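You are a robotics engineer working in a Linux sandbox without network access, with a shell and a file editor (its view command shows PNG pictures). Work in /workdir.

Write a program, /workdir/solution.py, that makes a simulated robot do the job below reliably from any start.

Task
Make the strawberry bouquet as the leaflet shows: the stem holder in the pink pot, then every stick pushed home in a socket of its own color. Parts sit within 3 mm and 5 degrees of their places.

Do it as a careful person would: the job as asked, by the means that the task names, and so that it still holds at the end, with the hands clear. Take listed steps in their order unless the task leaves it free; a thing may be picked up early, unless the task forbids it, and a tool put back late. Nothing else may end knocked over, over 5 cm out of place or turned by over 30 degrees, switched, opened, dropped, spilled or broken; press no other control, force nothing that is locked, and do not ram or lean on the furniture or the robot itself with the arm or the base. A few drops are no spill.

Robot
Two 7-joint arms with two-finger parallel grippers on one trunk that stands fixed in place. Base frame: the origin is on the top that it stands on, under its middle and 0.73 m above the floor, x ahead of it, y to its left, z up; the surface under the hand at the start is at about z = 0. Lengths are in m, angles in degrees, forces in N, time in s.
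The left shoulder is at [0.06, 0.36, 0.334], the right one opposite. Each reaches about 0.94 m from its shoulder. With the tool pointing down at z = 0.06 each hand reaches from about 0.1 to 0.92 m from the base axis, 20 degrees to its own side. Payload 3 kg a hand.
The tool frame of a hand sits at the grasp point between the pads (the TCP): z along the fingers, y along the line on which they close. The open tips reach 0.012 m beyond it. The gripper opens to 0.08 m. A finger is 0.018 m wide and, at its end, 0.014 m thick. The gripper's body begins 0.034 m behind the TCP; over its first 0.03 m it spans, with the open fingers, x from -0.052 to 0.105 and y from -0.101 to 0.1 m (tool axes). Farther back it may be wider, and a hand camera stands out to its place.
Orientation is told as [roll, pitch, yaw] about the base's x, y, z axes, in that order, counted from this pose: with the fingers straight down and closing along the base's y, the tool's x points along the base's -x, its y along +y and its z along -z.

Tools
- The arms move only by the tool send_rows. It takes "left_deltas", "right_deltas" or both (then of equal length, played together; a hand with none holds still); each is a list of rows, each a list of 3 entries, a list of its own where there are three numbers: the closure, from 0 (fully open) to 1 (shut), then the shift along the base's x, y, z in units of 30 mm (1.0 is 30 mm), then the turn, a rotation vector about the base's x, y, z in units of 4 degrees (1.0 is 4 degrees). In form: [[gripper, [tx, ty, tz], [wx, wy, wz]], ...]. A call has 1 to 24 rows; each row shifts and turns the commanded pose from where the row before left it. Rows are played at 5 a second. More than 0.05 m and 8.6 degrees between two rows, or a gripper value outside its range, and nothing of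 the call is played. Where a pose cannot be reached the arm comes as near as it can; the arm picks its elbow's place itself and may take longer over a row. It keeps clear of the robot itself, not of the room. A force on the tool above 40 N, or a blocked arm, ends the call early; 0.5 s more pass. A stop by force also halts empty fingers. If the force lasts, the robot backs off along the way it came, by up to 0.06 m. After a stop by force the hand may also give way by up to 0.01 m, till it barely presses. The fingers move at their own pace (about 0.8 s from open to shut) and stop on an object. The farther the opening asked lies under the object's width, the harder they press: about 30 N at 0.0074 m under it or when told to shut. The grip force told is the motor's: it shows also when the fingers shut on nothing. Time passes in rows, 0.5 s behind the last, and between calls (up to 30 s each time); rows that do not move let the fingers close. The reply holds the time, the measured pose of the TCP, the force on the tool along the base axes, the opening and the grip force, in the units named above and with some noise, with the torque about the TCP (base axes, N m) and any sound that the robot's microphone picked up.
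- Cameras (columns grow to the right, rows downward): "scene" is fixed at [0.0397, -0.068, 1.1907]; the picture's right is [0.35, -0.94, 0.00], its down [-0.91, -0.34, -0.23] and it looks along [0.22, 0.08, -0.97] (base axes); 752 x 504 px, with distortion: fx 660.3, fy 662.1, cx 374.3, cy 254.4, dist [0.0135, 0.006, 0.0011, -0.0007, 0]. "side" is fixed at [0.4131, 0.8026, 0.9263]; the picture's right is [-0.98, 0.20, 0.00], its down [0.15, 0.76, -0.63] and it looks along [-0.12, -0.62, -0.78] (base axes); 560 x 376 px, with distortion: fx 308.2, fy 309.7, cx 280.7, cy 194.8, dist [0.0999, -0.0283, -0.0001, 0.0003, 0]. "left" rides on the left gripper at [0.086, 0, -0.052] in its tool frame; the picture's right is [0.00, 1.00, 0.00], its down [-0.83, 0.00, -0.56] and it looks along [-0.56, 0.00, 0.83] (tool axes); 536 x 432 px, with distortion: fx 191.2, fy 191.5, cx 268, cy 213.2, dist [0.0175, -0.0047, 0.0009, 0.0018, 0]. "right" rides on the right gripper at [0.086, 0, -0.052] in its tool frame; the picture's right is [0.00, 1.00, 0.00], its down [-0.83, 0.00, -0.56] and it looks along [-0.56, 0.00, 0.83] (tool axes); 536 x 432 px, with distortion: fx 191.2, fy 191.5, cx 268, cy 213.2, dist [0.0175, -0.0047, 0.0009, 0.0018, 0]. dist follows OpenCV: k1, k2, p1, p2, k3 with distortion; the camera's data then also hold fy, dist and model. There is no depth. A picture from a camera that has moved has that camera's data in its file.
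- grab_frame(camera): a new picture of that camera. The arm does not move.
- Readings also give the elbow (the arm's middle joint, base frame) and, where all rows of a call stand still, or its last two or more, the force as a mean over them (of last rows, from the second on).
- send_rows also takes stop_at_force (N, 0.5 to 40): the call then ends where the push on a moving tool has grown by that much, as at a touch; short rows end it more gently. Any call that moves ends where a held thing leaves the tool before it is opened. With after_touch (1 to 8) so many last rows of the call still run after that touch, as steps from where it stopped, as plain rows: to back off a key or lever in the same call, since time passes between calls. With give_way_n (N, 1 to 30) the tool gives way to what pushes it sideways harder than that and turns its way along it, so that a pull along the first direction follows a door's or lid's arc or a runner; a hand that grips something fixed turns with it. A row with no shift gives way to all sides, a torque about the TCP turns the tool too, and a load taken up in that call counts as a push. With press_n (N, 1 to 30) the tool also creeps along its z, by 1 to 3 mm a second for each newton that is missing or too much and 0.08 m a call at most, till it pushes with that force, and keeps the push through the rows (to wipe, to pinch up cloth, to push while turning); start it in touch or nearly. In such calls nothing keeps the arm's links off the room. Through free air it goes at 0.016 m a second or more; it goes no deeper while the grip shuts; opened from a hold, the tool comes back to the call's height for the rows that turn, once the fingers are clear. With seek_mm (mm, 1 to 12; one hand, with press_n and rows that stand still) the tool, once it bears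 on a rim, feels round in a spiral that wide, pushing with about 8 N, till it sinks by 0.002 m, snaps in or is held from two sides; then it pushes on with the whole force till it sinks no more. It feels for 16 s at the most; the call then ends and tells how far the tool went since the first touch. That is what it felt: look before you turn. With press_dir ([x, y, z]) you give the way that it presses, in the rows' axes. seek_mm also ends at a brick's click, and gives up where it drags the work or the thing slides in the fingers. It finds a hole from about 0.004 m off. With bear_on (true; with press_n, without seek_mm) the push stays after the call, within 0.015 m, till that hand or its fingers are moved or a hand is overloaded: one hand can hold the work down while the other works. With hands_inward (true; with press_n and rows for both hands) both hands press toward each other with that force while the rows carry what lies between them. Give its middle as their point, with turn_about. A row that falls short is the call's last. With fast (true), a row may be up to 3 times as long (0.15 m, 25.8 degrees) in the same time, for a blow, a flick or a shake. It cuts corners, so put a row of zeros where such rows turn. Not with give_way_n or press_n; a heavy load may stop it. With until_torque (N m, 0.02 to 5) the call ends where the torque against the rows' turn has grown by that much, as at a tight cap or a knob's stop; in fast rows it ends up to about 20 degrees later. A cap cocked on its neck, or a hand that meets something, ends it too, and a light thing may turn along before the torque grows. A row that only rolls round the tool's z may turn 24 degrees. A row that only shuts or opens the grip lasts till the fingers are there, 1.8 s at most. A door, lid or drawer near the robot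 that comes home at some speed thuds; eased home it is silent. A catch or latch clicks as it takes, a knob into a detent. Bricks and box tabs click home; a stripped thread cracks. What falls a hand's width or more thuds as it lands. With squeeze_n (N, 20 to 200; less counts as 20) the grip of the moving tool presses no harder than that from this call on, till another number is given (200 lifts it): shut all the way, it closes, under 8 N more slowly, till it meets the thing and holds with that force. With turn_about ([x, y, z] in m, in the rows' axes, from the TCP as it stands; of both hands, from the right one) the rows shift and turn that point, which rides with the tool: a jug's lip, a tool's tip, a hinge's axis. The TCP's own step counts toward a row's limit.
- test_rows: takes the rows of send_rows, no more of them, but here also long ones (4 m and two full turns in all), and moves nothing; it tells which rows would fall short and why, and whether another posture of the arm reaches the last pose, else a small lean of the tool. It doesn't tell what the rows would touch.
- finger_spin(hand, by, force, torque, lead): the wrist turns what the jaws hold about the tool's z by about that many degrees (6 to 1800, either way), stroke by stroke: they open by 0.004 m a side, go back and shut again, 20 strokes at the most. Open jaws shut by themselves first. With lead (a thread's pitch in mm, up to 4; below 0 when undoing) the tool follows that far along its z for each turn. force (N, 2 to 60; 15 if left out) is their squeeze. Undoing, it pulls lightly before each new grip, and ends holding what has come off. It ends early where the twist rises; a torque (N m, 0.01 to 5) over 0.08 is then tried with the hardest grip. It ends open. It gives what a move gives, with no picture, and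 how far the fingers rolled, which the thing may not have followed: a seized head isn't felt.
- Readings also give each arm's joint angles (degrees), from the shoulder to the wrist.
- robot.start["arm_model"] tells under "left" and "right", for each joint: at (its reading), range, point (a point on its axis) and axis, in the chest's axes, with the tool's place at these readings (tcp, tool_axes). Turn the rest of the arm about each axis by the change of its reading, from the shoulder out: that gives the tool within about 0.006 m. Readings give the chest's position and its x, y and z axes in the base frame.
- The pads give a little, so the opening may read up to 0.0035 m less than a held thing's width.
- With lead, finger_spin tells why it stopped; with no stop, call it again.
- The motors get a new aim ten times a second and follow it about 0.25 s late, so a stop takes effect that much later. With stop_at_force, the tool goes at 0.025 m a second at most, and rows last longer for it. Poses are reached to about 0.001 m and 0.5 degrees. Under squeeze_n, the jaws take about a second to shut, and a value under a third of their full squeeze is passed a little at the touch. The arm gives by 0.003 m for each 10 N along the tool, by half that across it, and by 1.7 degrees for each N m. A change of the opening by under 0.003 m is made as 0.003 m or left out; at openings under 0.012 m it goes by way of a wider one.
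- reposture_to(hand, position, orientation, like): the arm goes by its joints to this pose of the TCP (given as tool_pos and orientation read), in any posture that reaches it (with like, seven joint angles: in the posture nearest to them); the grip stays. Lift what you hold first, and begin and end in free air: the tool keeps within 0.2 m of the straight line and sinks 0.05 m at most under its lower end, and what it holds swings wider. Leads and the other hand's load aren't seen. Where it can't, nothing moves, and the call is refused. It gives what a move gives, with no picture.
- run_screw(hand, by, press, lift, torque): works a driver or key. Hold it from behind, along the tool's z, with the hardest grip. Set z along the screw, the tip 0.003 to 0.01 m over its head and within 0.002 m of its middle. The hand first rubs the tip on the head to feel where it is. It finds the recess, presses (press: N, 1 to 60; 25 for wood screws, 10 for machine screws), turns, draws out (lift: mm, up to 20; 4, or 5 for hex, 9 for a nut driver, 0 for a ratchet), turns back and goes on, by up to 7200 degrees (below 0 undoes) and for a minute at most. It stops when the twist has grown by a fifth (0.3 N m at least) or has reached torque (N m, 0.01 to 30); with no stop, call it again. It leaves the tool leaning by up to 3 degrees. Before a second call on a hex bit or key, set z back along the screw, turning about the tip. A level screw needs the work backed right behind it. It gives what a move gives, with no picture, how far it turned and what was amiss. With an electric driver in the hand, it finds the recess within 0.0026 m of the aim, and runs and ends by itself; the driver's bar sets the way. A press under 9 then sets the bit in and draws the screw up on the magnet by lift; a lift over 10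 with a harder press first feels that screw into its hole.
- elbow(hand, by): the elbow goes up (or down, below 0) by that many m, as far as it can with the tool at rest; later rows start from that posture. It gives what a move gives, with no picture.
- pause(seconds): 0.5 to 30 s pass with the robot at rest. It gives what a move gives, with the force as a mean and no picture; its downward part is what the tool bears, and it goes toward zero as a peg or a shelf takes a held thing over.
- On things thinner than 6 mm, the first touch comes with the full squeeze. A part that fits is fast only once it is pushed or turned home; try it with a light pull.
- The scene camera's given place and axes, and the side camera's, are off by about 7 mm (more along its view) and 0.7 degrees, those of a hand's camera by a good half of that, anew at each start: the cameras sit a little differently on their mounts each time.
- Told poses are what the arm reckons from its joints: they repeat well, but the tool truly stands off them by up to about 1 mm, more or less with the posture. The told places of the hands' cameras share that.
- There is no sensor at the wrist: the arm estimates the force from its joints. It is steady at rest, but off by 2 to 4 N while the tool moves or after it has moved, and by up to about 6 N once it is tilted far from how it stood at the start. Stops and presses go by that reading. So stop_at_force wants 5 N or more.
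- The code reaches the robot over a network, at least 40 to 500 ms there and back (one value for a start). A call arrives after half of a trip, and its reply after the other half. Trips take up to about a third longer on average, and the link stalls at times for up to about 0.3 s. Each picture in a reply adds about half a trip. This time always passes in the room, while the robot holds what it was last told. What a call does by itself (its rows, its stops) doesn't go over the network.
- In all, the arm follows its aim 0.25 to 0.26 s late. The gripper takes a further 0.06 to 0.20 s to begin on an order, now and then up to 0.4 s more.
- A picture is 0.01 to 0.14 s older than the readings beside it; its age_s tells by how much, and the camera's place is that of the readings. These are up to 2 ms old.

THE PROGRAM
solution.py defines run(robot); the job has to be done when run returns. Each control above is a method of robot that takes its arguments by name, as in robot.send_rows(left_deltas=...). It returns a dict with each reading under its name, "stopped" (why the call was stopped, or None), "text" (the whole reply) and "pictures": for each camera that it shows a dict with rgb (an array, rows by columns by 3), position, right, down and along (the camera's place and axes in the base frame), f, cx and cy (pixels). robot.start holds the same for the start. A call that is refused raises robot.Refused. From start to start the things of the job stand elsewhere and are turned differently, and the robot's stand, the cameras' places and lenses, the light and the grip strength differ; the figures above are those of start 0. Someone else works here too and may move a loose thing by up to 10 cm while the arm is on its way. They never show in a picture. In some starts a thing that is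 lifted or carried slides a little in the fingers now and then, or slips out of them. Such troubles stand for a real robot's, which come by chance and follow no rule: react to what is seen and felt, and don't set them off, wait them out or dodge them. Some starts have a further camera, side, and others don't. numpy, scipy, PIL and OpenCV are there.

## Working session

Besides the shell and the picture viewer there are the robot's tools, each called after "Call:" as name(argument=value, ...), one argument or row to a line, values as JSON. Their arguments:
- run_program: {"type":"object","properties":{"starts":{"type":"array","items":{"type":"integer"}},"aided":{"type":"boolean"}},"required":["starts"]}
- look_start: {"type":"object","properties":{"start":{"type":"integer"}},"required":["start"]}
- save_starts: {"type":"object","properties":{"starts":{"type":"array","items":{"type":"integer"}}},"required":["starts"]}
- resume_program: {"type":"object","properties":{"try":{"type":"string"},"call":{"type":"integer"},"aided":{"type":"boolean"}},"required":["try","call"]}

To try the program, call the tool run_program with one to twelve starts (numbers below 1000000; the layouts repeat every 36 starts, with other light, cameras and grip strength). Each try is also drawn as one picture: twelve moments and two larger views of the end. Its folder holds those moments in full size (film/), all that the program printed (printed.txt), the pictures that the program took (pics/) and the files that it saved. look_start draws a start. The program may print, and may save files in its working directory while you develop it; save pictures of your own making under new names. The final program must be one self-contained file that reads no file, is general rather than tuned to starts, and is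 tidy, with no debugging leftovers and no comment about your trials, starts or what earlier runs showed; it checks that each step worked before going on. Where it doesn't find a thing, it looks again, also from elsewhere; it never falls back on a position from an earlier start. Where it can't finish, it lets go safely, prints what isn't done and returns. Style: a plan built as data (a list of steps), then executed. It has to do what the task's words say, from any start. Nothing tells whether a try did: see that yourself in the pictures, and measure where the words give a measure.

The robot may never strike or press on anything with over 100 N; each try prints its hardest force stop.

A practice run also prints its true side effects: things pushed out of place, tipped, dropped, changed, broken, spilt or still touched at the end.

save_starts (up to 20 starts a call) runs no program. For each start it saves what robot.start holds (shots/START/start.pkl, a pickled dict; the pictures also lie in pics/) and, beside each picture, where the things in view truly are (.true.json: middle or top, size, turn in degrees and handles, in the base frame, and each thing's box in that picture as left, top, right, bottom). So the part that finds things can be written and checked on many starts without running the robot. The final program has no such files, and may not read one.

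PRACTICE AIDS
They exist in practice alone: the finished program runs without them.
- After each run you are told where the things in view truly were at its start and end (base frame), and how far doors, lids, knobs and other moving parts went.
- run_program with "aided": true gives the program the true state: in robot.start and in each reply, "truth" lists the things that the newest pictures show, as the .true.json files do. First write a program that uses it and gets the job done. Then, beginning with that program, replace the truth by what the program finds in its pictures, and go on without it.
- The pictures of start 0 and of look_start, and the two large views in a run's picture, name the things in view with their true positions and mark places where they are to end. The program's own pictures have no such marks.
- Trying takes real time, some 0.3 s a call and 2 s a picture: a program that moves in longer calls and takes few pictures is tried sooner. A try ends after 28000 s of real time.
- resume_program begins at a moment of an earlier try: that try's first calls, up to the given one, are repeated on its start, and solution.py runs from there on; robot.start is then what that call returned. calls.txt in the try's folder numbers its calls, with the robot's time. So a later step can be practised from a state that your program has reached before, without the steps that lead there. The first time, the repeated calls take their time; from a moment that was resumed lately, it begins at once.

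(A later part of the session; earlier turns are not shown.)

Call:
run_program(
  starts=[149,150,154,153,148,172],
  aided=true,
)

```text
start 149: the program ran to its end; ended at 1501 s after 838 calls; force stops 2, the hardest at 54 N; side effects: none; picture: runs/035_start149/film.png
truly, at the start (base frame, m): pink pot middle [0.322, -0.152, 0.038], turned -4.0 degrees; stem holder middle [0.445, 0.068, 0.028], turned 1.0 degrees; gold strawberry skewer middle [0.329, -0.389, 0.077], turned 121.0 degrees; white strawberry skewer middle [0.261, -0.29, 0.044], turned -120.0 degrees; white strawberry skewer middle [0.227, -0.363, 0.022], turned -150.0 degrees; white strawberry skewer middle [0.27, -0.449, 0.077], turned -60.0 degrees; white strawberry skewer middle [0.329, -0.328, 0.077], turned 124.0 degrees; pink strawberry skewer middle [0.255, 0.238, 0.063], turned -112.0 degrees; pink strawberry skewer middle [0.259, 0.18, 0.063], turned -96.0 degrees; pink strawberry skewer middle [0.259, 0.119, 0.063], turned 149.0 degrees; pink strawberry skewer middle [0.26, 0.057, 0.063], turned -4.0 degrees; pink strawberry skewer middle [0.317, 0.239, 0.063], turned 133.0 degrees; pink strawberry skewer middle [0.543, 0.271, 0.023], turned 173.0 degrees; pink strawberry skewer middle [0.27, -0.034, 0.023], turned -112.0 degrees; pink strawberry skewer middle [0.481, 0.198, 0.026], turned 139.0 degrees; chocolate heart pick middle [0.333, -0.229, 0.006], turned -80.0 degrees
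truly, at the end (base frame, m): pink pot middle [0.366, -0.131, 0.038], turned 5.0 degrees; stem holder middle [0.367, -0.132, 0.078], turned -40.0 degrees; gold strawberry skewer middle [0.364, -0.131, 0.15], turned 105.0 degrees; white strawberry skewer middle [0.408, -0.128, 0.124], turned 7.0 degrees; white strawberry skewer middle [0.37, -0.173, 0.124], turned -14.0 degrees; white strawberry skewer middle [0.363, -0.09, 0.124], turned 12.0 degrees; white strawberry skewer middle [0.325, -0.135, 0.124], turned -170.0 degrees; pink strawberry skewer middle [0.334, -0.07, 0.106], turned -15.0 degrees; pink strawberry skewer middle [0.387, -0.065, 0.106], turned 2.0 degrees; pink strawberry skewer middle [0.429, -0.099, 0.106], turned -140.0 degrees; pink strawberry skewer middle [0.305, -0.164, 0.106], turned -105.0 degrees; pink strawberry skewer middle [0.3, -0.11, 0.106], turned -88.0 degrees; pink strawberry skewer middle [0.434, -0.153, 0.106], turned 96.0 degrees; pink strawberry skewer middle [0.399, -0.194, 0.106], turned 31.0 degrees; pink strawberry skewer middle [0.346, -0.199, 0.106], turned 44.0 degrees; chocolate heart pick middle [0.412, -0.17, 0.129], turned 33.0 degrees
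d: the stick has slid in the fingers.
Setback: the left hand was held up (stopped (left hand): the force on the tool passed its limit at 43 N (the r
Setback: the right hand was held up (stopped (right hand): the force on the tool passed its limit at 54 N (the
Setback: the next thing is not in sight.
t 1501 cpu 132 calls 833 pics 216 mem 1774

start 150: the program ran to its end; ended at 1269 s after 748 calls; force stops 0; side effects: none; picture: runs/035_start150/film.png
truly, at the start (base frame, m): pink pot middle [0.324, -0.036, 0.038], turned -85.0 degrees; stem holder middle [0.449, 0.11, 0.028], turned -90.0 degrees; gold strawberry skewer middle [0.329, -0.29, 0.077], turned 121.0 degrees; white strawberry skewer middle [0.204, -0.164, 0.022], turned -25.0 degrees; white strawberry skewer middle [0.27, -0.291, 0.077], turned 18.0 degrees; white strawberry skewer middle [0.272, -0.351, 0.077], turned -60.0 degrees; white strawberry skewer middle [0.351, -0.178, 0.026], turned 159.0 degrees; pink strawberry skewer middle [0.272, 0.331, 0.063], turned -114.0 degrees; pink strawberry skewer middle [0.272, 0.271, 0.063], turned -98.0 degrees; pink strawberry skewer middle [0.272, 0.209, 0.063], turned 147.0 degrees; pink strawberry skewer middle [0.271, 0.149, 0.063], turned -6.0 degrees; pink strawberry skewer middle [0.332, 0.329, 0.063], turned 131.0 degrees; pink strawberry skewer middle [0.397, 0.219, 0.023], turned 9.0 degrees; pink strawberry skewer middle [0.355, 0.083, 0.019], turned 145.0 degrees; pink strawberry skewer middle [0.296, 0.061, 0.023], turned -47.0 degrees; chocolate heart pick middle [0.217, -0.21, 0.006], turned -3.0 degrees
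truly, at the end (base frame, m): pink pot middle [0.324, -0.036, 0.038], turned -85.0 degrees; stem holder middle [0.323, -0.037, 0.078], turned 118.0 degrees; gold strawberry skewer middle [0.326, -0.037, 0.15], turned 96.0 degrees; white strawberry skewer middle [0.284, -0.025, 0.124], turned 145.0 degrees; white strawberry skewer middle [0.363, -0.049, 0.124], turned -55.0 degrees; white strawberry skewer middle [0.311, -0.077, 0.124], turned 143.0 degrees; white strawberry skewer middle [0.335, 0.003, 0.124], turned -108.0 degrees; pink strawberry skewer middle [0.367, 0.017, 0.106], turned -46.0 degrees; pink strawberry skewer middle [0.269, 0.007, 0.106], turned 160.0 degrees; pink strawberry skewer middle [0.254, -0.044, 0.106], turned 21.0 degrees; pink strawberry skewer middle [0.279, -0.091, 0.106], turned -44.0 degrees; pink strawberry skewer middle [0.393, -0.03, 0.106], turned 92.0 degrees; pink strawberry skewer middle [0.317, 0.033, 0.106], turned -179.0 degrees; pink strawberry skewer middle [0.377, -0.082, 0.106], turned 16.0 degrees; pink strawberry skewer middle [0.331, -0.107, 0.106], turned 144.0 degrees; chocolate heart pick middle [0.295, 0.015, 0.129], turned 29.0 degrees
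 stick has slid in the fingers.
Another way is needed: the left hand was held up (refused: it found no way there; nothing moved).
Setback: the stick is not seen standing in its socket.
Another way is needed: the stick has slid in the fingers.
Another way is needed: the stick has slid in the fingers.
t 1269 cpu 118 calls 746 pics 185 mem 1057

start 154: the program ran to its end; ended at 1441 s after 865 calls; force stops 0; side effects: none; picture: runs/035_start154/film.png
truly, at the start (base frame, m): pink pot middle [0.269, -0.072, 0.038], turned 1.0 degrees; stem holder middle [0.449, 0.11, 0.028], turned -90.0 degrees; gold strawberry skewer middle [0.334, -0.287, 0.077], turned 118.0 degrees; white strawberry skewer middle [0.278, -0.221, 0.077], turned 167.0 degrees; white strawberry skewer middle [0.175, -0.259, 0.014], turned -23.0 degrees; white strawberry skewer middle [0.201, -0.18, 0.022], turned 161.0 degrees; white strawberry skewer middle [0.333, -0.162, 0.022], turned -65.0 degrees; pink strawberry skewer middle [0.27, 0.33, 0.063], turned -114.0 degrees; pink strawberry skewer middle [0.272, 0.271, 0.063], turned -98.0 degrees; pink strawberry skewer middle [0.272, 0.209, 0.063], turned 148.0 degrees; pink strawberry skewer middle [0.334, 0.068, 0.023], turned -137.0 degrees; pink strawberry skewer middle [0.332, 0.329, 0.063], turned 131.0 degrees; pink strawberry skewer middle [0.52, 0.369, 0.022], turned -85.0 degrees; pink strawberry skewer middle [0.226, 0.056, 0.023], turned 63.0 degrees; pink strawberry skewer middle [0.33, 0.15, 0.063], turned -115.0 degrees; chocolate heart pick middle [0.333, -0.344, 0.084], turned 89.0 degrees
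truly, at the end (base frame, m): pink pot middle [0.286, -0.045, 0.038], turned 1.0 degrees; stem holder middle [0.286, -0.046, 0.078], turned -137.0 degrees; gold strawberry skewer middle [0.289, -0.047, 0.15], turned -11.0 degrees; white strawberry skewer middle [0.244, -0.044, 0.124], turned 92.0 degrees; white strawberry skewer middle [0.287, -0.004, 0.124], turned -40.0 degrees; white strawberry skewer middle [0.327, -0.047, 0.124], turned 29.0 degrees; white strawberry skewer middle [0.284, -0.087, 0.124], turned 64.0 degrees; pink strawberry skewer middle [0.35, -0.074, 0.106], turned -121.0 degrees; pink strawberry skewer middle [0.315, 0.018, 0.106], turned 85.0 degrees; pink strawberry skewer middle [0.222, -0.017, 0.106], turned 76.0 degrees; pink strawberry skewer middle [0.22, -0.07, 0.106], turned -152.0 degrees; pink strawberry skewer middle [0.31, -0.112, 0.106], turned 26.0 degrees; pink strawberry skewer middle [0.352, -0.021, 0.106], turned 123.0 degrees; pink strawberry skewer middle [0.261, 0.02, 0.106], turned -20.0 degrees; pink strawberry skewer middle [0.257, -0.109, 0.106], turned -144.0 degrees; chocolate heart pick middle [0.329, -0.006, 0.129], turned 135.0 degrees
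ts socket.
Another way is needed: the stick has slid in the fingers.
Another way is needed: the stick has slid in the fingers.
Another way is needed: the stick has slid in the fingers.
Another way is needed: the stick has slid in the fingers.
Another way is needed: the stick has slid in the fingers.
t 1441 cpu 134 calls 865 pics 223 mem 1114

start 153: the program ran to its end; ended at 1199 s after 700 calls; force stops 0; side effects: none; picture: runs/035_start153/film.png
truly, at the start (base frame, m): pink pot middle [0.252, 0.106, 0.038], turned -153.0 degrees; stem holder middle [0.445, 0.188, 0.028], turned -101.0 degrees; gold strawberry skewer middle [0.33, 0.051, 0.015], turned -14.0 degrees; white strawberry skewer middle [0.184, -0.055, 0.022], turned -51.0 degrees; white strawberry skewer middle [0.188, -0.161, 0.022], turned 12.0 degrees; white strawberry skewer middle [0.408, -0.086, 0.027], turned 91.0 degrees; white strawberry skewer middle [0.33, -0.129, 0.077], turned 124.0 degrees; pink strawberry skewer middle [0.272, 0.431, 0.063], turned -114.0 degrees; pink strawberry skewer middle [0.272, 0.371, 0.063], turned -98.0 degrees; pink strawberry skewer middle [0.272, 0.309, 0.063], turned 148.0 degrees; pink strawberry skewer middle [0.272, 0.249, 0.063], turned -6.0 degrees; pink strawberry skewer middle [0.33, 0.476, 0.023], turned -91.0 degrees; pink strawberry skewer middle [0.383, 0.335, 0.023], turned 161.0 degrees; pink strawberry skewer middle [0.33, 0.311, 0.063], turned -84.0 degrees; pink strawberry skewer middle [0.332, 0.251, 0.063], turned -115.0 degrees; chocolate heart pick middle [0.331, -0.251, 0.084], turned 92.0 degrees
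truly, at the end (base frame, m): pink pot middle [0.274, 0.068, 0.038], turned -153.0 degrees; stem holder middle [0.273, 0.067, 0.078], turned 89.0 degrees; gold strawberry skewer middle [0.274, 0.065, 0.15], turned -126.0 degrees; white strawberry skewer middle [0.302, 0.096, 0.124], turned 69.0 degrees; white strawberry skewer middle [0.244, 0.097, 0.124], turned 147.0 degrees; white strawberry skewer middle [0.302, 0.038, 0.124], turned -170.0 degrees; white strawberry skewer middle [0.243, 0.039, 0.124], turned -140.0 degrees; pink strawberry skewer middle [0.245, 0.003, 0.106], turned 92.0 degrees; pink strawberry skewer middle [0.337, 0.094, 0.106], turned -55.0 degrees; pink strawberry skewer middle [0.3, 0.132, 0.106], turned -109.0 degrees; pink strawberry skewer middle [0.209, 0.095, 0.106], turned 87.0 degrees; pink strawberry skewer middle [0.337, 0.04, 0.106], turned -109.0 degrees; pink strawberry skewer middle [0.298, 0.002, 0.106], turned 1.0 degrees; pink strawberry skewer middle [0.208, 0.042, 0.106], turned 122.0 degrees; pink strawberry skewer middle [0.246, 0.133, 0.106], turned -99.0 degrees; chocolate heart pick middle [0.332, 0.067, 0.129], turned 92.0 degrees
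Setback: a thing is not where it was seen.
Another way is needed: the stick has slid in the fingers.
Another way is needed: the stick has slid in the fingers.
t 1199 cpu 98 calls 700 pics 174 mem 1120

start 148: the program ran to its end; ended at 2072 s after 1076 calls; force stops 0; side effects: none; picture: runs/035_start148/film.png
truly, at the start (base frame, m): pink pot middle [0.334, -0.039, 0.038], turned -96.0 degrees; stem holder middle [0.449, 0.11, 0.028], turned -90.0 degrees; gold strawberry skewer middle [0.158, -0.108, 0.02], turned -107.0 degrees; white strawberry skewer middle [0.332, -0.118, 0.029], turned 12.0 degrees; white strawberry skewer middle [0.252, -0.285, 0.061], turned 120.0 degrees; white strawberry skewer middle [0.272, -0.351, 0.077], turned -60.0 degrees; white strawberry skewer middle [0.37, -0.156, 0.022], turned -75.0 degrees; pink strawberry skewer middle [0.261, 0.338, 0.063], turned -112.0 degrees; pink strawberry skewer middle [0.265, 0.28, 0.063], turned -96.0 degrees; pink strawberry skewer middle [0.267, 0.218, 0.063], turned 149.0 degrees; pink strawberry skewer middle [0.157, 0.018, 0.023], turned -83.0 degrees; pink strawberry skewer middle [0.353, 0.374, 0.023], turned -131.0 degrees; pink strawberry skewer middle [0.374, 0.242, 0.02], turned -6.0 degrees; pink strawberry skewer middle [0.325, 0.222, 0.063], turned -82.0 degrees; pink strawberry skewer middle [0.315, 0.109, 0.026], turned -96.0 degrees; chocolate heart pick middle [0.331, -0.348, 0.084], turned 92.0 degrees
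truly, at the end (base frame, m): pink pot middle [0.334, -0.039, 0.038], turned -96.0 degrees; stem holder middle [0.333, -0.038, 0.078], turned 122.0 degrees; gold strawberry skewer middle [0.335, -0.038, 0.15], turned 109.0 degrees; white strawberry skewer middle [0.342, 0.002, 0.124], turned 96.0 degrees; white strawberry skewer middle [0.323, -0.079, 0.124], turned 78.0 degrees; white strawberry skewer middle [0.293, -0.029, 0.124], turned -77.0 degrees; white strawberry skewer middle [0.373, -0.048, 0.124], turned -168.0 degrees; pink strawberry skewer middle [0.276, 0.002, 0.106], turned 47.0 degrees; pink strawberry skewer middle [0.39, -0.079, 0.106], turned -17.0 degrees; pink strawberry skewer middle [0.402, -0.027, 0.106], turned -97.0 degrees; pink strawberry skewer middle [0.292, -0.095, 0.106], turned -19.0 degrees; pink strawberry skewer middle [0.374, 0.018, 0.106], turned 110.0 degrees; pink strawberry skewer middle [0.322, 0.031, 0.106], turned -169.0 degrees; pink strawberry skewer middle [0.264, -0.05, 0.106], turned 129.0 degrees; pink strawberry skewer middle [0.344, -0.107, 0.106], turned -133.0 degrees; chocolate heart pick middle [0.383, -0.007, 0.129], turned 122.0 degrees
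her posture).
Another way is needed: the stick has slid in the fingers.
Another way is needed: the stick has slid in the fingers.
Another way is needed: the stick has slid in the fingers.
Another way is needed: the stick has slid in the fingers.
Setback: the stick is not seen standing in its socket.
t 2072 cpu 132 calls 1076 pics 259 mem 1117

start 172: the program ran to its end; ended at 2476 s after 1363 calls; force stops 0; side effects: none; picture: runs/035_start172/film.png
truly, at the start (base frame, m): pink pot middle [0.272, -0.133, 0.038], turned -144.0 degrees; stem holder middle [0.443, -0.033, 0.028], turned 169.0 degrees; gold strawberry skewer middle [0.212, -0.383, 0.02], turned 172.0 degrees; white strawberry skewer middle [0.27, -0.33, 0.077], turned 175.0 degrees; white strawberry skewer middle [0.27, -0.391, 0.077], turned 18.0 degrees; white strawberry skewer middle [0.272, -0.451, 0.077], turned -60.0 degrees; white strawberry skewer middle [0.306, -0.246, 0.022], turned -64.0 degrees; pink strawberry skewer middle [0.144, 0.197, 0.026], turned 144.0 degrees; pink strawberry skewer middle [0.272, 0.172, 0.063], turned -100.0 degrees; pink strawberry skewer middle [0.301, 0.1, 0.059], turned -170.0 degrees; pink strawberry skewer middle [0.27, 0.049, 0.063], turned -6.0 degrees; pink strawberry skewer middle [0.523, 0.465, 0.012], turned -17.0 degrees; pink strawberry skewer middle [0.33, 0.169, 0.063], turned -129.0 degrees; pink strawberry skewer middle [0.332, 0.111, 0.063], turned -83.0 degrees; pink strawberry skewer middle [0.318, 0.002, 0.023], turned 91.0 degrees; chocolate heart pick middle [0.214, -0.271, 0.006], turned 152.0 degrees
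truly, at the end (base frame, m): pink pot middle [0.304, -0.1, 0.038], turned -144.0 degrees; stem holder middle [0.304, -0.101, 0.078], turned 53.0 degrees; gold strawberry skewer middle [0.302, -0.103, 0.15], turned 140.0 degrees; white strawberry skewer middle [0.31, -0.142, 0.124], turned 84.0 degrees; white strawberry skewer middle [0.263, -0.107, 0.124], turned -152.0 degrees; white strawberry skewer middle [0.299, -0.06, 0.124], turned 30.0 degrees; white strawberry skewer middle [0.346, -0.095, 0.124], turned -124.0 degrees; pink strawberry skewer middle [0.322, -0.033, 0.106], turned -162.0 degrees; pink strawberry skewer middle [0.287, -0.169, 0.106], turned 169.0 degrees; pink strawberry skewer middle [0.237, -0.083, 0.106], turned -139.0 degrees; pink strawberry skewer middle [0.372, -0.119, 0.106], turned 30.0 degrees; pink strawberry skewer middle [0.364, -0.066, 0.106], turned 17.0 degrees; pink strawberry skewer middle [0.34, -0.161, 0.106], turned 134.0 degrees; pink strawberry skewer middle [0.244, -0.136, 0.106], turned -65.0 degrees; pink strawberry skewer middle [0.269, -0.04, 0.106], turned -161.0 degrees; chocolate heart pick middle [0.352, -0.137, 0.129], turned -124.0 degrees
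fingers.
Another way is needed: the stick has turned in the fingers.
Another way is needed: the stick has slid in the fingers.
Setback: the right hand has lost its load.
Another way is needed: the stick has turned in the fingers.
Another way is needed: the stick cannot be made out between the hands.
t 2476 cpu 222 calls 1353 pics 322 mem 1081
```

```bash
cd /workdir && ls && ls runs | tail -12 && wc -l src/*
```

```text
__pycache__
backup
base_ex.py
build.sh
data
dev
ex1.py
ex2.py
ex3.py
ex_common.py
fit1.py
fit2.py
kin.py
lib0.py
mont.py
pics
rect.py
runs
shots
solution.py
src
start0
v
034_start152
034_start153
034_start154
034_start167
034_start169
034_start172
035_start148
035_start149
035_start150
035_start153
035_start154
035_start172
   157 src/a_geom.py
   172 src/b_arm.py
   186 src/c_things.py
   336 src/d_view.py
   265 src/e_find.py
   237 src/f_motion.py
   240 src/g_work.py
   556 src/h_plan.py
   433 src/i_job.py
  2582 total
```

```bash
cd /workdir && d=$(ls -d runs/035*149*) && ls $d && cut -c1-220 $d/log.txt | head -120
```

```text
calls.txt
film
film.png
log.txt
pics
printed.txt
rec.pkl
solution.py
58 SURVEY pics 1-14 sticks 17 loose 6 planted 0 seated False
58 DRAW right [.322,-.153,.0] by [.037,.021,.0] at [.053,.03,.066] cost 1.0 call 40
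73     see#15 pot  ev 0.73 [] d [-0.7,0.5,-0.4] 0deg err [-0.6,-0.2,-0.4]
78     shut 5.9 of 7.0 grips 0.1 34.8
135 SURVEY pics 16-29 sticks 17 loose 6 planted 0 seated False
135   PICK left holder [.446,.069,.0] set [0,0,0,0,0,0,0] cost 0.1 exit 1 call 87
147     see#30 holder  ev 0.63 [] d [0.1,0.1,0.5] 0deg err [1.0,0.5,0.0]
152     shut 13.7 of 16.0 grips 28.7 0.1
163     hold#31 was 0.32 ev 0.52 [] at [-0.6,1.4,47.5] tip [0.2,-0.3,-57.0] err [1.1,-1.1,0.2]
163     see#31 pot  ev 0.78 [] d [0.0,-1.5,-0.3] 0deg err [0.6,-1.0,-0.3]
163   SET DOWN [.361,-.132,.097] call 96
168     touch short 6.2
173     see#32 holder  ev 0.50 [] d [-0.2,-0.1,1.3] 0deg err [0.5,-1.0,0.5]
173   PICK right gold [.329,-.389,.119] set [0,15,-101,-12,2,0,7] cost 3.4 exit 1 call 101
188     see#33 gold  ev 0.53 [.54,.5,.73] d [-0.6,-0.7,0.3] 0deg err [0.2,-0.6,-0.2] tilt 0
191     see#34 gold  ev 0.45 [.53,.5,.44] d [-0.2,1.2,0.4] 0deg err [0.0,0.5,0.3] tilt 0
195     shut 32.3 of 34.9 grips 0.0 19.4
202     hold#35 was 0.38 ev 0.47 [.39,.63,.86] at [-0.6,-0.2,3.3] tip [29.9,7.5,113.1] err [-0.5,-1.1,-0.8] tilt -0 dtip [1.0,1.0,1.1] TIP
202   INSERT right 0 cost 0.0 call 114
205     hold#36 was 0.46 ev 0.47 [.4,.6,.87] dtip [-0.2,0.0,0.0] 
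205     see#36 pot  ev 0.89 [] d [-0.8,-0.2,-0.1] 0deg err [-0.1,0.3,-0.1]
205     see#36 holder  ev 0.54 [] d [-0.3,-0.1,0.1] 0deg err [-0.4,0.2,-0.3]
208     hold#37 was 0.47 ev 0.49 [.41,.63,.86] dtip [-0.3,0.2,0.3] 
208     see#37 pot  ev 0.87 [] d [-1.2,0.1,-0.3] 0deg err [-0.5,0.5,-0.3]
208     see#37 holder  ev 0.53 [] d [-0.5,-0.1,0.3] 0deg err [-0.9,0.5,-0.2]
208     off [0.1,-0.3,5.0] ang 0.2
212     touch short 6.0
217     stands#38 True ev 0.64 [.73,.45,.88] lean 1.9  err [-0.5,-0.9,-0.4] tilt -0
217   PICK left white [.328,-.326,.12] set [0,-10,240,0,4,0,8] cost 0.6 exit 1 call 124
234     see#39 white  ev 0.56 [.59,.5,.77] d [-0.3,-0.5,0.2] 1deg err [0.5,0.6,0.9] tilt 1
239     shut 32.5 of 35.0 grips 19.7 0.0
248     hold#40 was 0.04 ev 0.52 [.38,.8,.7] at [0.5,1.6,2.8] tip [-17.0,2.0,115.5] err [-0.5,-1.2,1.4] tilt 1 dtip [2.6,3.7,-0.1] TIP
248   INSERT left 3 cost -0.0 call 136
251     hold#41 was 0.50 ev 0.57 [.47,.77,.8] dtip [-2.8,0.5,0.6] 
251     see#41 pot  ev 0.87 [] d [-0.7,-0.9,0.0] 0deg err [0.0,-0.5,0.0]
251     see#41 holder  ev 0.59 [] d [0.0,-0.1,0.1] 0deg err [0.1,-0.5,-0.4]
254     hold#42 was 0.50 ev 0.65 [.58,.79,.8] dtip [-2.7,0.5,0.5] 
Another way is needed: the stick has slid in the fingers.
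258     hold#43 was 0.54 ev 0.63 [.51,.86,.81] at [0.2,1.7,3.7] tip [-17.2,2.3,116.3] err [1.0,-1.1,0.4] tilt 1 dtip [-0.3,0.3,0.9] TIP
258   INSERT left 3 cost -0.0 call 143
260     hold#44 was 0.54 ev 0.56 [.47,.74,.81] dtip [-0.8,0.0,0.3] 
260     see#44 pot  ev 0.87 [] d [-0.7,-0.9,0.0] 0deg err [-0.1,-0.4,0.0]
260     see#44 holder  ev 0.59 [] d [0.1,-0.1,0.1] 0deg err [0.0,-0.4,-0.3]
263     hold#45 was 0.62 ev 0.65 [.58,.8,.79] dtip [-1.4,0.1,0.3] 
263     see#45 pot  ev 0.85 [] d [-1.0,-1.1,-0.2] 0deg err [-0.4,-0.6,-0.2]
263     see#45 holder  ev 0.57 [] d [0.0,-0.3,0.2] 0deg err [-0.2,-0.8,-0.5]
263     off [-0.1,0.6,5.0] ang 0.1
266     touch short 7.6
271     stands#46 True ev 0.60 [.57,.66,.83] lean 2.0  err [-0.2,-1.5,0.5] tilt -1
271   PICK right white [.269,-.448,.12] set [0,-30,90,0,4,0,8] cost 0.8 exit 1 call 152
282     see#47 white  ev 0.52 [.52,.5,.63] d [0.5,0.2,0.2] 0deg err [0.5,0.5,0.6] tilt 0
287     shut 30.9 of 35.0 grips 0.0 19.7
294     hold#48 was 0.54 ev 0.69 [.62,.83,.71] at [1.7,0.4,1.8] tip [-55.3,-1.0,100.5] err [0.6,-0.2,0.6] tilt -0 dtip [0.9,-0.9,0.0] TIP
294   INSERT right 2 cost 0.0 call 162
301     hold#49 was 0.64 ev 0.71 [.67,.78,.77] dtip [1.6,-0.6,1.2] 
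301     see#49 pot  ev 0.59 [] d [-0.1,-0.6,0.0] 0deg err [0.6,-0.1,0.0]
301     see#49 holder  ev 0.56 [] d [-0.2,0.2,0.0] 0deg err [0.3,0.3,-0.5]
304     hold#50 was 0.57 ev 0.53 [.59,.42,.77] dtip [8.3,-0.9,5.4] TIP
304     see#50 pot  ev 0.57 [] d [-0.4,-0.6,-0.1] 0deg err [0.2,-0.1,-0.1]
304     see#50 holder  ev 0.51 [] d [-0.1,0.4,0.0] 0deg err [0.2,0.5,-0.6]
304     off [-1.0,0.6,4.1] ang 0.2
308     touch short 8.2
313     stands#51 True ev 0.53 [.54,.5,.78] lean 2.2  err [0.8,-0.1,0.2] tilt -1
313   PICK left white [.3,-.308,.046] set [70,90,225,0,2,0,9] cost 4.4 exit 1 call 173
323     see#52 white  ev 0.65 [.51,.91,.5] d [0.5,0.8,-1.5] 1deg err [0.7,0.9,-0.2] tilt 1
329     shut 2.7 of 4.0 grips 34.9 0.1
344     across#53 white  ev 0.46 [.61,.2,.8] d [1.4,-1.1,1.2] 9deg eye [-.15,.12,-.1] err [-0.8,-2.9,-6.6] tilt -7
347     see#54 white  ev 0.59 [.51,.74,.84] d [1.1,-1.0,1.0] 1deg err [0.1,-3.9,-5.4] tilt -7
347   TAKE right white [.396,-.063,.351] set [0,20,225,0,4,0,8] cost 0.6 exit None call 190
355     shut 32.5 of 35.0 grips 22.0 19.9
363     hold#55 was 0.63 ev 0.71 [.61,.91,.86] at [-0.7,0.2,2.9] tip [37.0,-0.4,110.5] err [-0.1,0.7,-0.5] tilt 1 dtip [15.1,-1.4,-4.0] TIP
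363   INSERT right 1 cost 0.1 call 198
373     hold#56 was 0.45 ev 0.46 [.41,.58,.63] dtip [-0.8,0.2,0.1] 
373     see#56 pot  ev 0.74 [] d [-1.4,0.1,-0.1] 0deg err [-0.8,0.6,-0.1]
373     see#56 holder  ev 0.49 [] d [-0.4,-0.3,0.4] 0deg err [-0.7,0.3,0.3]
375     hold#57 was 0.41 ev 0.42 [.38,.5,.62] dtip [-0.9,0.1,0.2] 
375     see#57 pot  ev 0.72 [] d [-1.5,0.4,-0.1] 0deg err [-0.8,0.9,-0.1]
375     see#57 holder  ev 0.48 [] d [-0.3,-0.1,0.5] 0deg err [-0.6,0.7,0.3]
375     off [-0.4,0.9,5.1] ang 0.3
379     touch short 5.8
384     stands#58 True ev 0.44 [.47,.38,.7] lean 2.5  err [0.3,0.0,0.8] tilt -1
384   PICK left white [.224,-.321,.017] set [0,-101,-27,-64,5,-2,6] cost 23.0 exit 1 call 210
399     see#59 white  ev 0.76 [.7,.89,.79] d [0.3,0.8,0.4] 0deg err [0.2,0.5,1.8] tilt -1
401     see#60 white  ev 0.63 [.66,.59,.78] d [-0.4,-0.1,0.4] 0deg err [-0.2,0.4,2.1] tilt -1
405     shut 46.8 of 41.9 grips 20.7 0.0
422     across#61 white  ev 0.49 [.37,.72,.5] d [-1.4,3.9,1.5] 1deg eye [-.19,-.16,.01] err [1.6,-1.1,2.0] tilt 0
424     see#62 white  ev 0.43 [.3,.69,.5] d [-0.3,0.2,-0.1] 1deg err [0.2,-0.5,1.8] tilt -0
424   TAKE right white [.349,.018,.283] set [70,90,270,0,2,0,9] cost 5.6 exit None call 231
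431     shut 2.7 of 4.0 grips 19.6 20.9
452     across#63 white  ev 0.46 [.42,.53,.83] d [-0.8,-0.7,-0.5] 1deg eye [-.16,-.16,-.02] err [0.6,-0.8,1.4] tilt -1
454     see#64 white  ev 0.43 [.43,.41,.85] d [-0.7,1.4,-0.3] 6deg err [2.1,4.6,0.8] tilt -2
454   TAKE left white [.353,-.089,.344] set [0,10,300,0,4,0,8] cost 0.8 exit None call 248
461     shut 32.5 of 35.0 grips 20.5 21.6
473     hold#65 was 0.04 ev 0.71 [.64,.86,.83] at [1.0,1.3,3.6] tip [19.0,0.7,116.2] err [-0.4,-1.2,0.4] tilt 0 dtip [1.7,13.5,1.8] TIP
473   INSERT left 4 cost 0.1 call 257
477     hold#66 was 0.27 ev 0.27 [.22,.38,.6] dtip [0.4,0.0,-0.5] 
477     see#66 pot  ev 0.61 [] d [-0.2,-0.9,-0.2] 0deg err [0.5,-0.4,-0.2]
477     see#66 holder  ev 0.45 [] d [-0.5,0.2,0.3] 0deg err [-0.1,0.0,-0.6]
479     hold#67 was 0.36 ev 0.37 [.28,.57,.59] dtip [-0.8,0.3,-0.4] 
479     see#67 pot  ev 0.71 [] d [-0.8,0.1,-0.1] 0deg err [-0.1,0.6,-0.1]
479     see#67 holder  ev 0.41 [] d [-0.7,0.1,0.3] 0deg err [-0.7,0.6,-0.1]
479     off [0.8,1.3,5.2] ang 0.2
483     touch short 6.8
488     stands#68 True ev 0.64 [.56,.8,.73] lean 3.0  err [-0.7,-0.8,0.3] tilt -0
488   PICK left red [.39,-.386,.148] set [0,10,0,0,4,0,8] cost 0.7 exit 1 call 267
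497     see#69 red  ev 0.87 [.88,.84,.86] d [0.7,-0.6,0.1] 0deg true ?
503     shut 11.5 of 11.4 grips 20.2 0.1
510     hold#70 was 0.49 ev 0.65 [.61,.73,.84] at [0.2,0.9,6.7] tip [24.5,1.0,146.6] true ? dtip [-0.8,1.0,0.1] TIP
510   INSERT left 8 cost 0.0 call 276
523     hold#71 was 0.60 ev 0.62 [.58,.7,.85] dtip [-6.9,0.3,1.0] 
523     see#71 pot  ev 0.69 [] d [-1.4,-1.0,-0.1] 0deg err [-0.7,-0.6,-0.1]
523     see#71 holder  ev 0.43 [] d [0.0,0.3,0.2] 0deg err [-0.5,0.1,-0.8]
526     hold#72 was 0.61 ev 0.62 [.59,.69,.85] dtip [-1.2,0.0,-0.1] 
526     see#72 pot  ev 0.66 [] d [-1.3,-0.7,-0.2] 0deg err [-0.6,-0.3,-0.2]
526     see#72 holder  ev 0.45 [] d [-0.1,0.0,0.0] 0deg err [-0.6,0.1,-1.0]
526     off [-1.0,0.5,5.2] ang 0.2
530     touch short 8.8
535     stands#73 True ev 0.66 [.75,.48,.93] lean 2.2 roll 4.6 true ?
540     REGRIP 11.8
545     stands#74 True ev 0.69 [.79,.49,.93] lean 0.6 roll 1.8 true ?
```

```bash
cd /workdir && d=runs/035_start149 && cut -c1-200 $d/log.txt | tail -n +121 | grep -v "see#.* pot \|see#.* holder \|hold#" | head -120; grep -n -i "force\|stop" $d/calls.txt | head -5; grep -n -i "force" $d/printed.txt | head
```

```text
545   PICK right red [.391,-.447,.147] set [0,30,180,0,4,0,8] cost 0.6 exit 1 call 294
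558     see#75 red  ev 0.71 [.8,.53,.85] d [-0.3,0.0,0.6] 0deg true ?
564     shut 11.5 of 11.4 grips 0.1 20.8
571   INSERT right 7 cost 0.0 call 305
582     off [-0.2,0.4,4.9] ang 0.2
586     touch short 9.5
590     stands#79 True ev 0.82 [.85,.76,.82] lean 2.2 roll -0.5 true ?
590   PICK right red [.391,-.327,.148] set [0,20,180,0,4,0,8] cost 0.7 exit 1 call 317
597     see#80 red  ev 0.52 [.69,.2,.92] d [-0.7,0.5,1.2] 1deg true ?
603     shut 11.8 of 11.4 grips 0.1 15.2
610   INSERT right 6 cost 0.0 call 326
617     off [0.3,-0.2,5.6] ang 0.2
620     touch short 9.0
625     stands#84 True ev 0.65 [.8,.34,.92] lean 2.4 roll 0.1 true ?
625   PICK left red [.396,-.218,.007] set [102,107,85,-7,9,0,8] cost 11.3 exit 2 call 336
637     see#85 red  ev 0.62 [.51,.84,.79] d [0.1,1.4,-0.1] 0deg err [-0.2,1.3,1.1] tilt -0
640     see#86 red  ev 0.63 [.55,.8,.79] d [-0.2,0.3,-1.4] 0deg err [-0.4,1.6,-0.3] tilt -0
643     shut 2.7 of 4.0 grips 28.6 0.1
657    stop: refused: it found no way there; nothing moved
Another way is needed: the left hand was held up (refused: it found no way there; nothing moved).
670     across#87 red  ev 0.58 [.76,.21,.89] d [2.6,0.6,4.2] 1deg eye [-.19,.16,.02] err [2.2,-1.3,-2.6] tilt -2
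672     see#88 red  ev 0.59 [.74,.28,.93] d [-0.5,-0.7,0.1] 1deg err [3.1,-2.8,-2.8] tilt -3
672   TAKE right red [.417,-.084,.348] set [0,0,0,0,4,0,8] cost 2.0 exit None call 358
680     shut 12.2 of 11.4 grips 19.7 18.1
691   INSERT right 5 cost 0.0 call 367
701     off [0.2,-0.2,5.2] ang 0.4
705     touch short 8.6
710     stands#92 True ev 0.71 [.88,.39,.91] lean 2.3 roll -0.7 err [0.7,1.9,-1.8] tilt 0
710   PICK left pink [.26,.057,.092] set [0,0,300,0,4,0,8] cost 0.7 exit 1 call 379
720     see#93 pink  ev 0.70 [.79,.5,.76] d [0.9,0.5,-0.3] 1deg err [1.4,1.3,0.2] tilt 0
725     shut 31.7 of 35.0 grips 20.1 0.1
733   INSERT left 14 cost 0.3 call 389
739     off [0.1,-0.4,4.6] ang 0.8
743     touch short 9.2
748     stands#97 True ev 0.60 [.64,.53,.82] lean 3.9  err [-0.5,-1.2,-2.4] tilt 0
748   PICK left pink [.258,.121,.092] set [0,-10,300,0,4,0,8] cost 0.7 exit 1 call 398
755     see#98 pink  ev 0.65 [.73,.5,.68] d [0.1,0.7,0.4] 1deg err [-0.5,1.8,1.4] tilt -0
761     shut 32.1 of 35.0 grips 19.7 0.0
769   INSERT left 10 cost 0.3 call 408
776     off [-0.7,0.1,5.6] ang 0.1
779     touch short 9.0
784     stands#102 True ev 0.56 [.59,.5,.87] lean 1.9  err [-1.0,-0.3,-1.0] tilt -2
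784   PICK right pink [.318,.24,.092] set [0,-20,15,0,4,0,8] cost 0.9 exit 1 call 418
796     see#103 pink  ev 0.58 [.63,.5,.74] d [-0.6,-0.9,0.1] 0deg err [-0.5,0.2,0.7] tilt 0
802     shut 32.1 of 35.0 grips 0.0 19.7
810   INSERT right 15 cost 0.3 call 429
816    stop: refused: it found no way there; nothing moved
Another way is needed: the right hand was held up (refused: it found no way there; nothing moved).
820   INSERT right 13 cost 0.9 call 433
832     off [0.6,0.7,5.4] ang 0.2
835     touch short 9.1
840     stands#108 True ev 0.59 [.63,.5,.84] lean 3.2  err [0.5,-0.7,-2.2] tilt -1
840   PICK right pink [.259,.18,.092] set [0,30,135,0,4,0,8] cost 0.7 exit 1 call 444
846     see#109 pink  ev 0.60 [.73,.33,.82] d [-0.9,-0.7,0.6] 2deg err [0.4,-0.2,1.1] tilt -0
851     shut 32.8 of 35.0 grips 0.1 20.1
860   INSERT right 15 cost -0.0 call 453
865    stop: refused: it found no way there; nothing moved
Another way is needed: the right hand was held up (refused: it found no way there; nothing moved).
869   INSERT right 15 cost 1.9 call 456
885     off [0.2,-0.1,4.9] ang 0.1
Another way is needed: the stick finds no bottom.
897    stop: refused: it found no way there; nothing moved
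902   INSERT right 11 cost 2.4 call 472
Another way is needed: the stick has slid in the fingers.
919   INSERT right 11 cost 2.3 call 482
Another way is needed: the stick has slid in the fingers.
925   INSERT right 11 cost 2.3 call 487
930     off [0.9,-0.5,5.2] ang 0.4
934     touch short 8.5
938     stands#121 True ev 0.53 [.59,.41,.81] lean 0.7  err [-1.1,-2.5,0.5] tilt -4
938   PICK right pink [.255,.237,.092] set [0,-30,15,0,4,0,8] cost 1.2 exit 1 call 496
949     see#122 pink  ev 0.43 [.4,.5,.5] d [0.5,-0.6,0.1] 0deg err [0.4,-0.8,0.5] tilt -0
954     shut 31.7 of 35.0 grips 0.1 19.9
961   INSERT right 15 cost 0.4 call 506
969    stop: refused: it found no way there; nothing moved
Another way is needed: the right hand was held up (refused: it found no way there; nothing moved).
975   INSERT right 12 cost 2.3 call 511
981     off [-0.4,1.0,4.4] ang 0.4
985     touch short 9.0
990     stands#127 True ev 0.56 [.58,.5,.7] lean 2.7  err [0.9,-0.5,-1.8] tilt -1
990   PICK right pink [.492,.223,.016] set [40,90,150,0,2,0,9] cost 3.7 exit 1 call 521
995     see#128 pink  ev 0.70 [.62,.86,.5] d [-0.9,-0.5,-0.9] 0deg err [-0.3,0.5,-0.8] tilt -0
1000     shut 2.3 of 4.0 grips 0.1 35.2
1016     across#129 pink  ev 0.40 [.68,.18,.85] d [-0.8,-1.3,-2.6] 1deg eye [.01,.25,-.01] err [1.3,-0.4,2.3] tilt -0
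1024     see#130 pink  ev 0.66 [.71,.54,.87] d [-2.2,0.7,0.2] 1deg err [-1.1,0.1,2.2] tilt -0
1024   TAKE left pink [.475,.029,.375] set [0,0,150,0,4,0,8] cost 0.6 exit None call 538
1031     shut 32.8 of 35.0 grips 20.2 21.8
1040   INSERT left 15 cost -0.2 call 546
Another way is needed: the stick has slid in the fingers.
1050   INSERT left 15 cost -0.2 call 553
1054     off [0.2,0.4,5.1] ang 0.4
1058     touch short 9.5
1063     stands#136 True ev 0.66 [.62,.73,.76] lean 4.2  err [1.1,-0.5,-2.5] tilt 1
1063   PICK left pink [.549,.298,.016] set [40,90,150,0,2,0,9] cost 3.5 exit 1 call 562
1072     see#137 pink  ev 0.69 [.59,.88,.5] d [-2.4,0.2,0.6] 0deg err [-1.1,0.5,0.0] tilt 0
1077     shut 2.3 of 4.0 grips 34.9 0.0
1092     across#138 pink NOT SEEN ev 0.06 [.53,.08,.86] d [-0.1,-0.1,0.0] 0deg eye [-.11,.15,-.1] err [-0.3,-0.4,0.7] tilt 0
1101     across#139 pink  ev 0.56 [.69,.32,.86] d [-0.3,0.5,-1.1] 0deg eye [-.16,.2,-.06] err [0.0,-0.1,1.9] tilt 0
1110     see#140 pink  ev 0.70 [.8,.5,.86] d [-0.8,-0.8,-0.4] 2deg err [-1.5,-0.8,1.5] tilt 0
1110   TAKE right pink [.413,-.017,.364] set [0,-10,120,0,4,0,8] cost 1.0 exit None call 584
1116     shut 31.7 of 35.0 grips 21.6 20.1
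1127   INSERT right 9 cost 0.1 call 593
Another way is needed: the stick has slid in the fingers.
1137   INSERT right 9 cost 0.0 call 600
Another way is needed: the stick has slid in the fingers.
1142   INSERT right 9 cost 0.0 call 605
Another way is needed: the stick has slid in the fingers.
1148   INSERT right 9 cost 0.0 call 611
1154     off [0.2,-0.8,5.4] ang 0.1
1157     touch short 9.0
1162     stands#150 True ev 0.65 [.73,.5,.87] lean 2.8  err [0.2,0.9,-1.8] tilt -1
1162   PICK left pink [.245,-.023,.016] set [55,-70,315,0,2,0,9] cost 6.3 exit 2 call 621
1179     see#151 pink  ev 0.70 [.66,.79,.84] d [0.5,0.8,-0.4] 0deg err [0.3,0.9,0.0] tilt 1
1184     shut 2.5 of 4.0 grips 35.5 0.0
1211     across#152 pink  ev 0.59 [.73,.32,.78] d [1.1,-0.6,3.0] 3deg eye [.15,.15,.11] err [0.3,0.5,0.4] tilt -0
1213     see#153 pink  ev 0.65 [.69,.56,.83] d [-1.0,0.5,0.7] 1deg err [-0.4,1.1,1.0] tilt -0
1213   TAKE right pink [.348,.068,.269] set [0,50,300,0,4,0,8] cost 4.3 exit None call 646
1220     shut 33.0 of 35.0 grips 21.6 20.2
1236   INSERT right 16 cost 0.6 call 656
Another way is needed: the stick has slid in the fingers.
2:Setback: the left hand was held up (stopped (left hand): the force on the tool passed its limit at 43 N (the r
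3:Setback: the right hand was held up (stopped (right hand): the force on the tool passed its limit at 54 N (the
```

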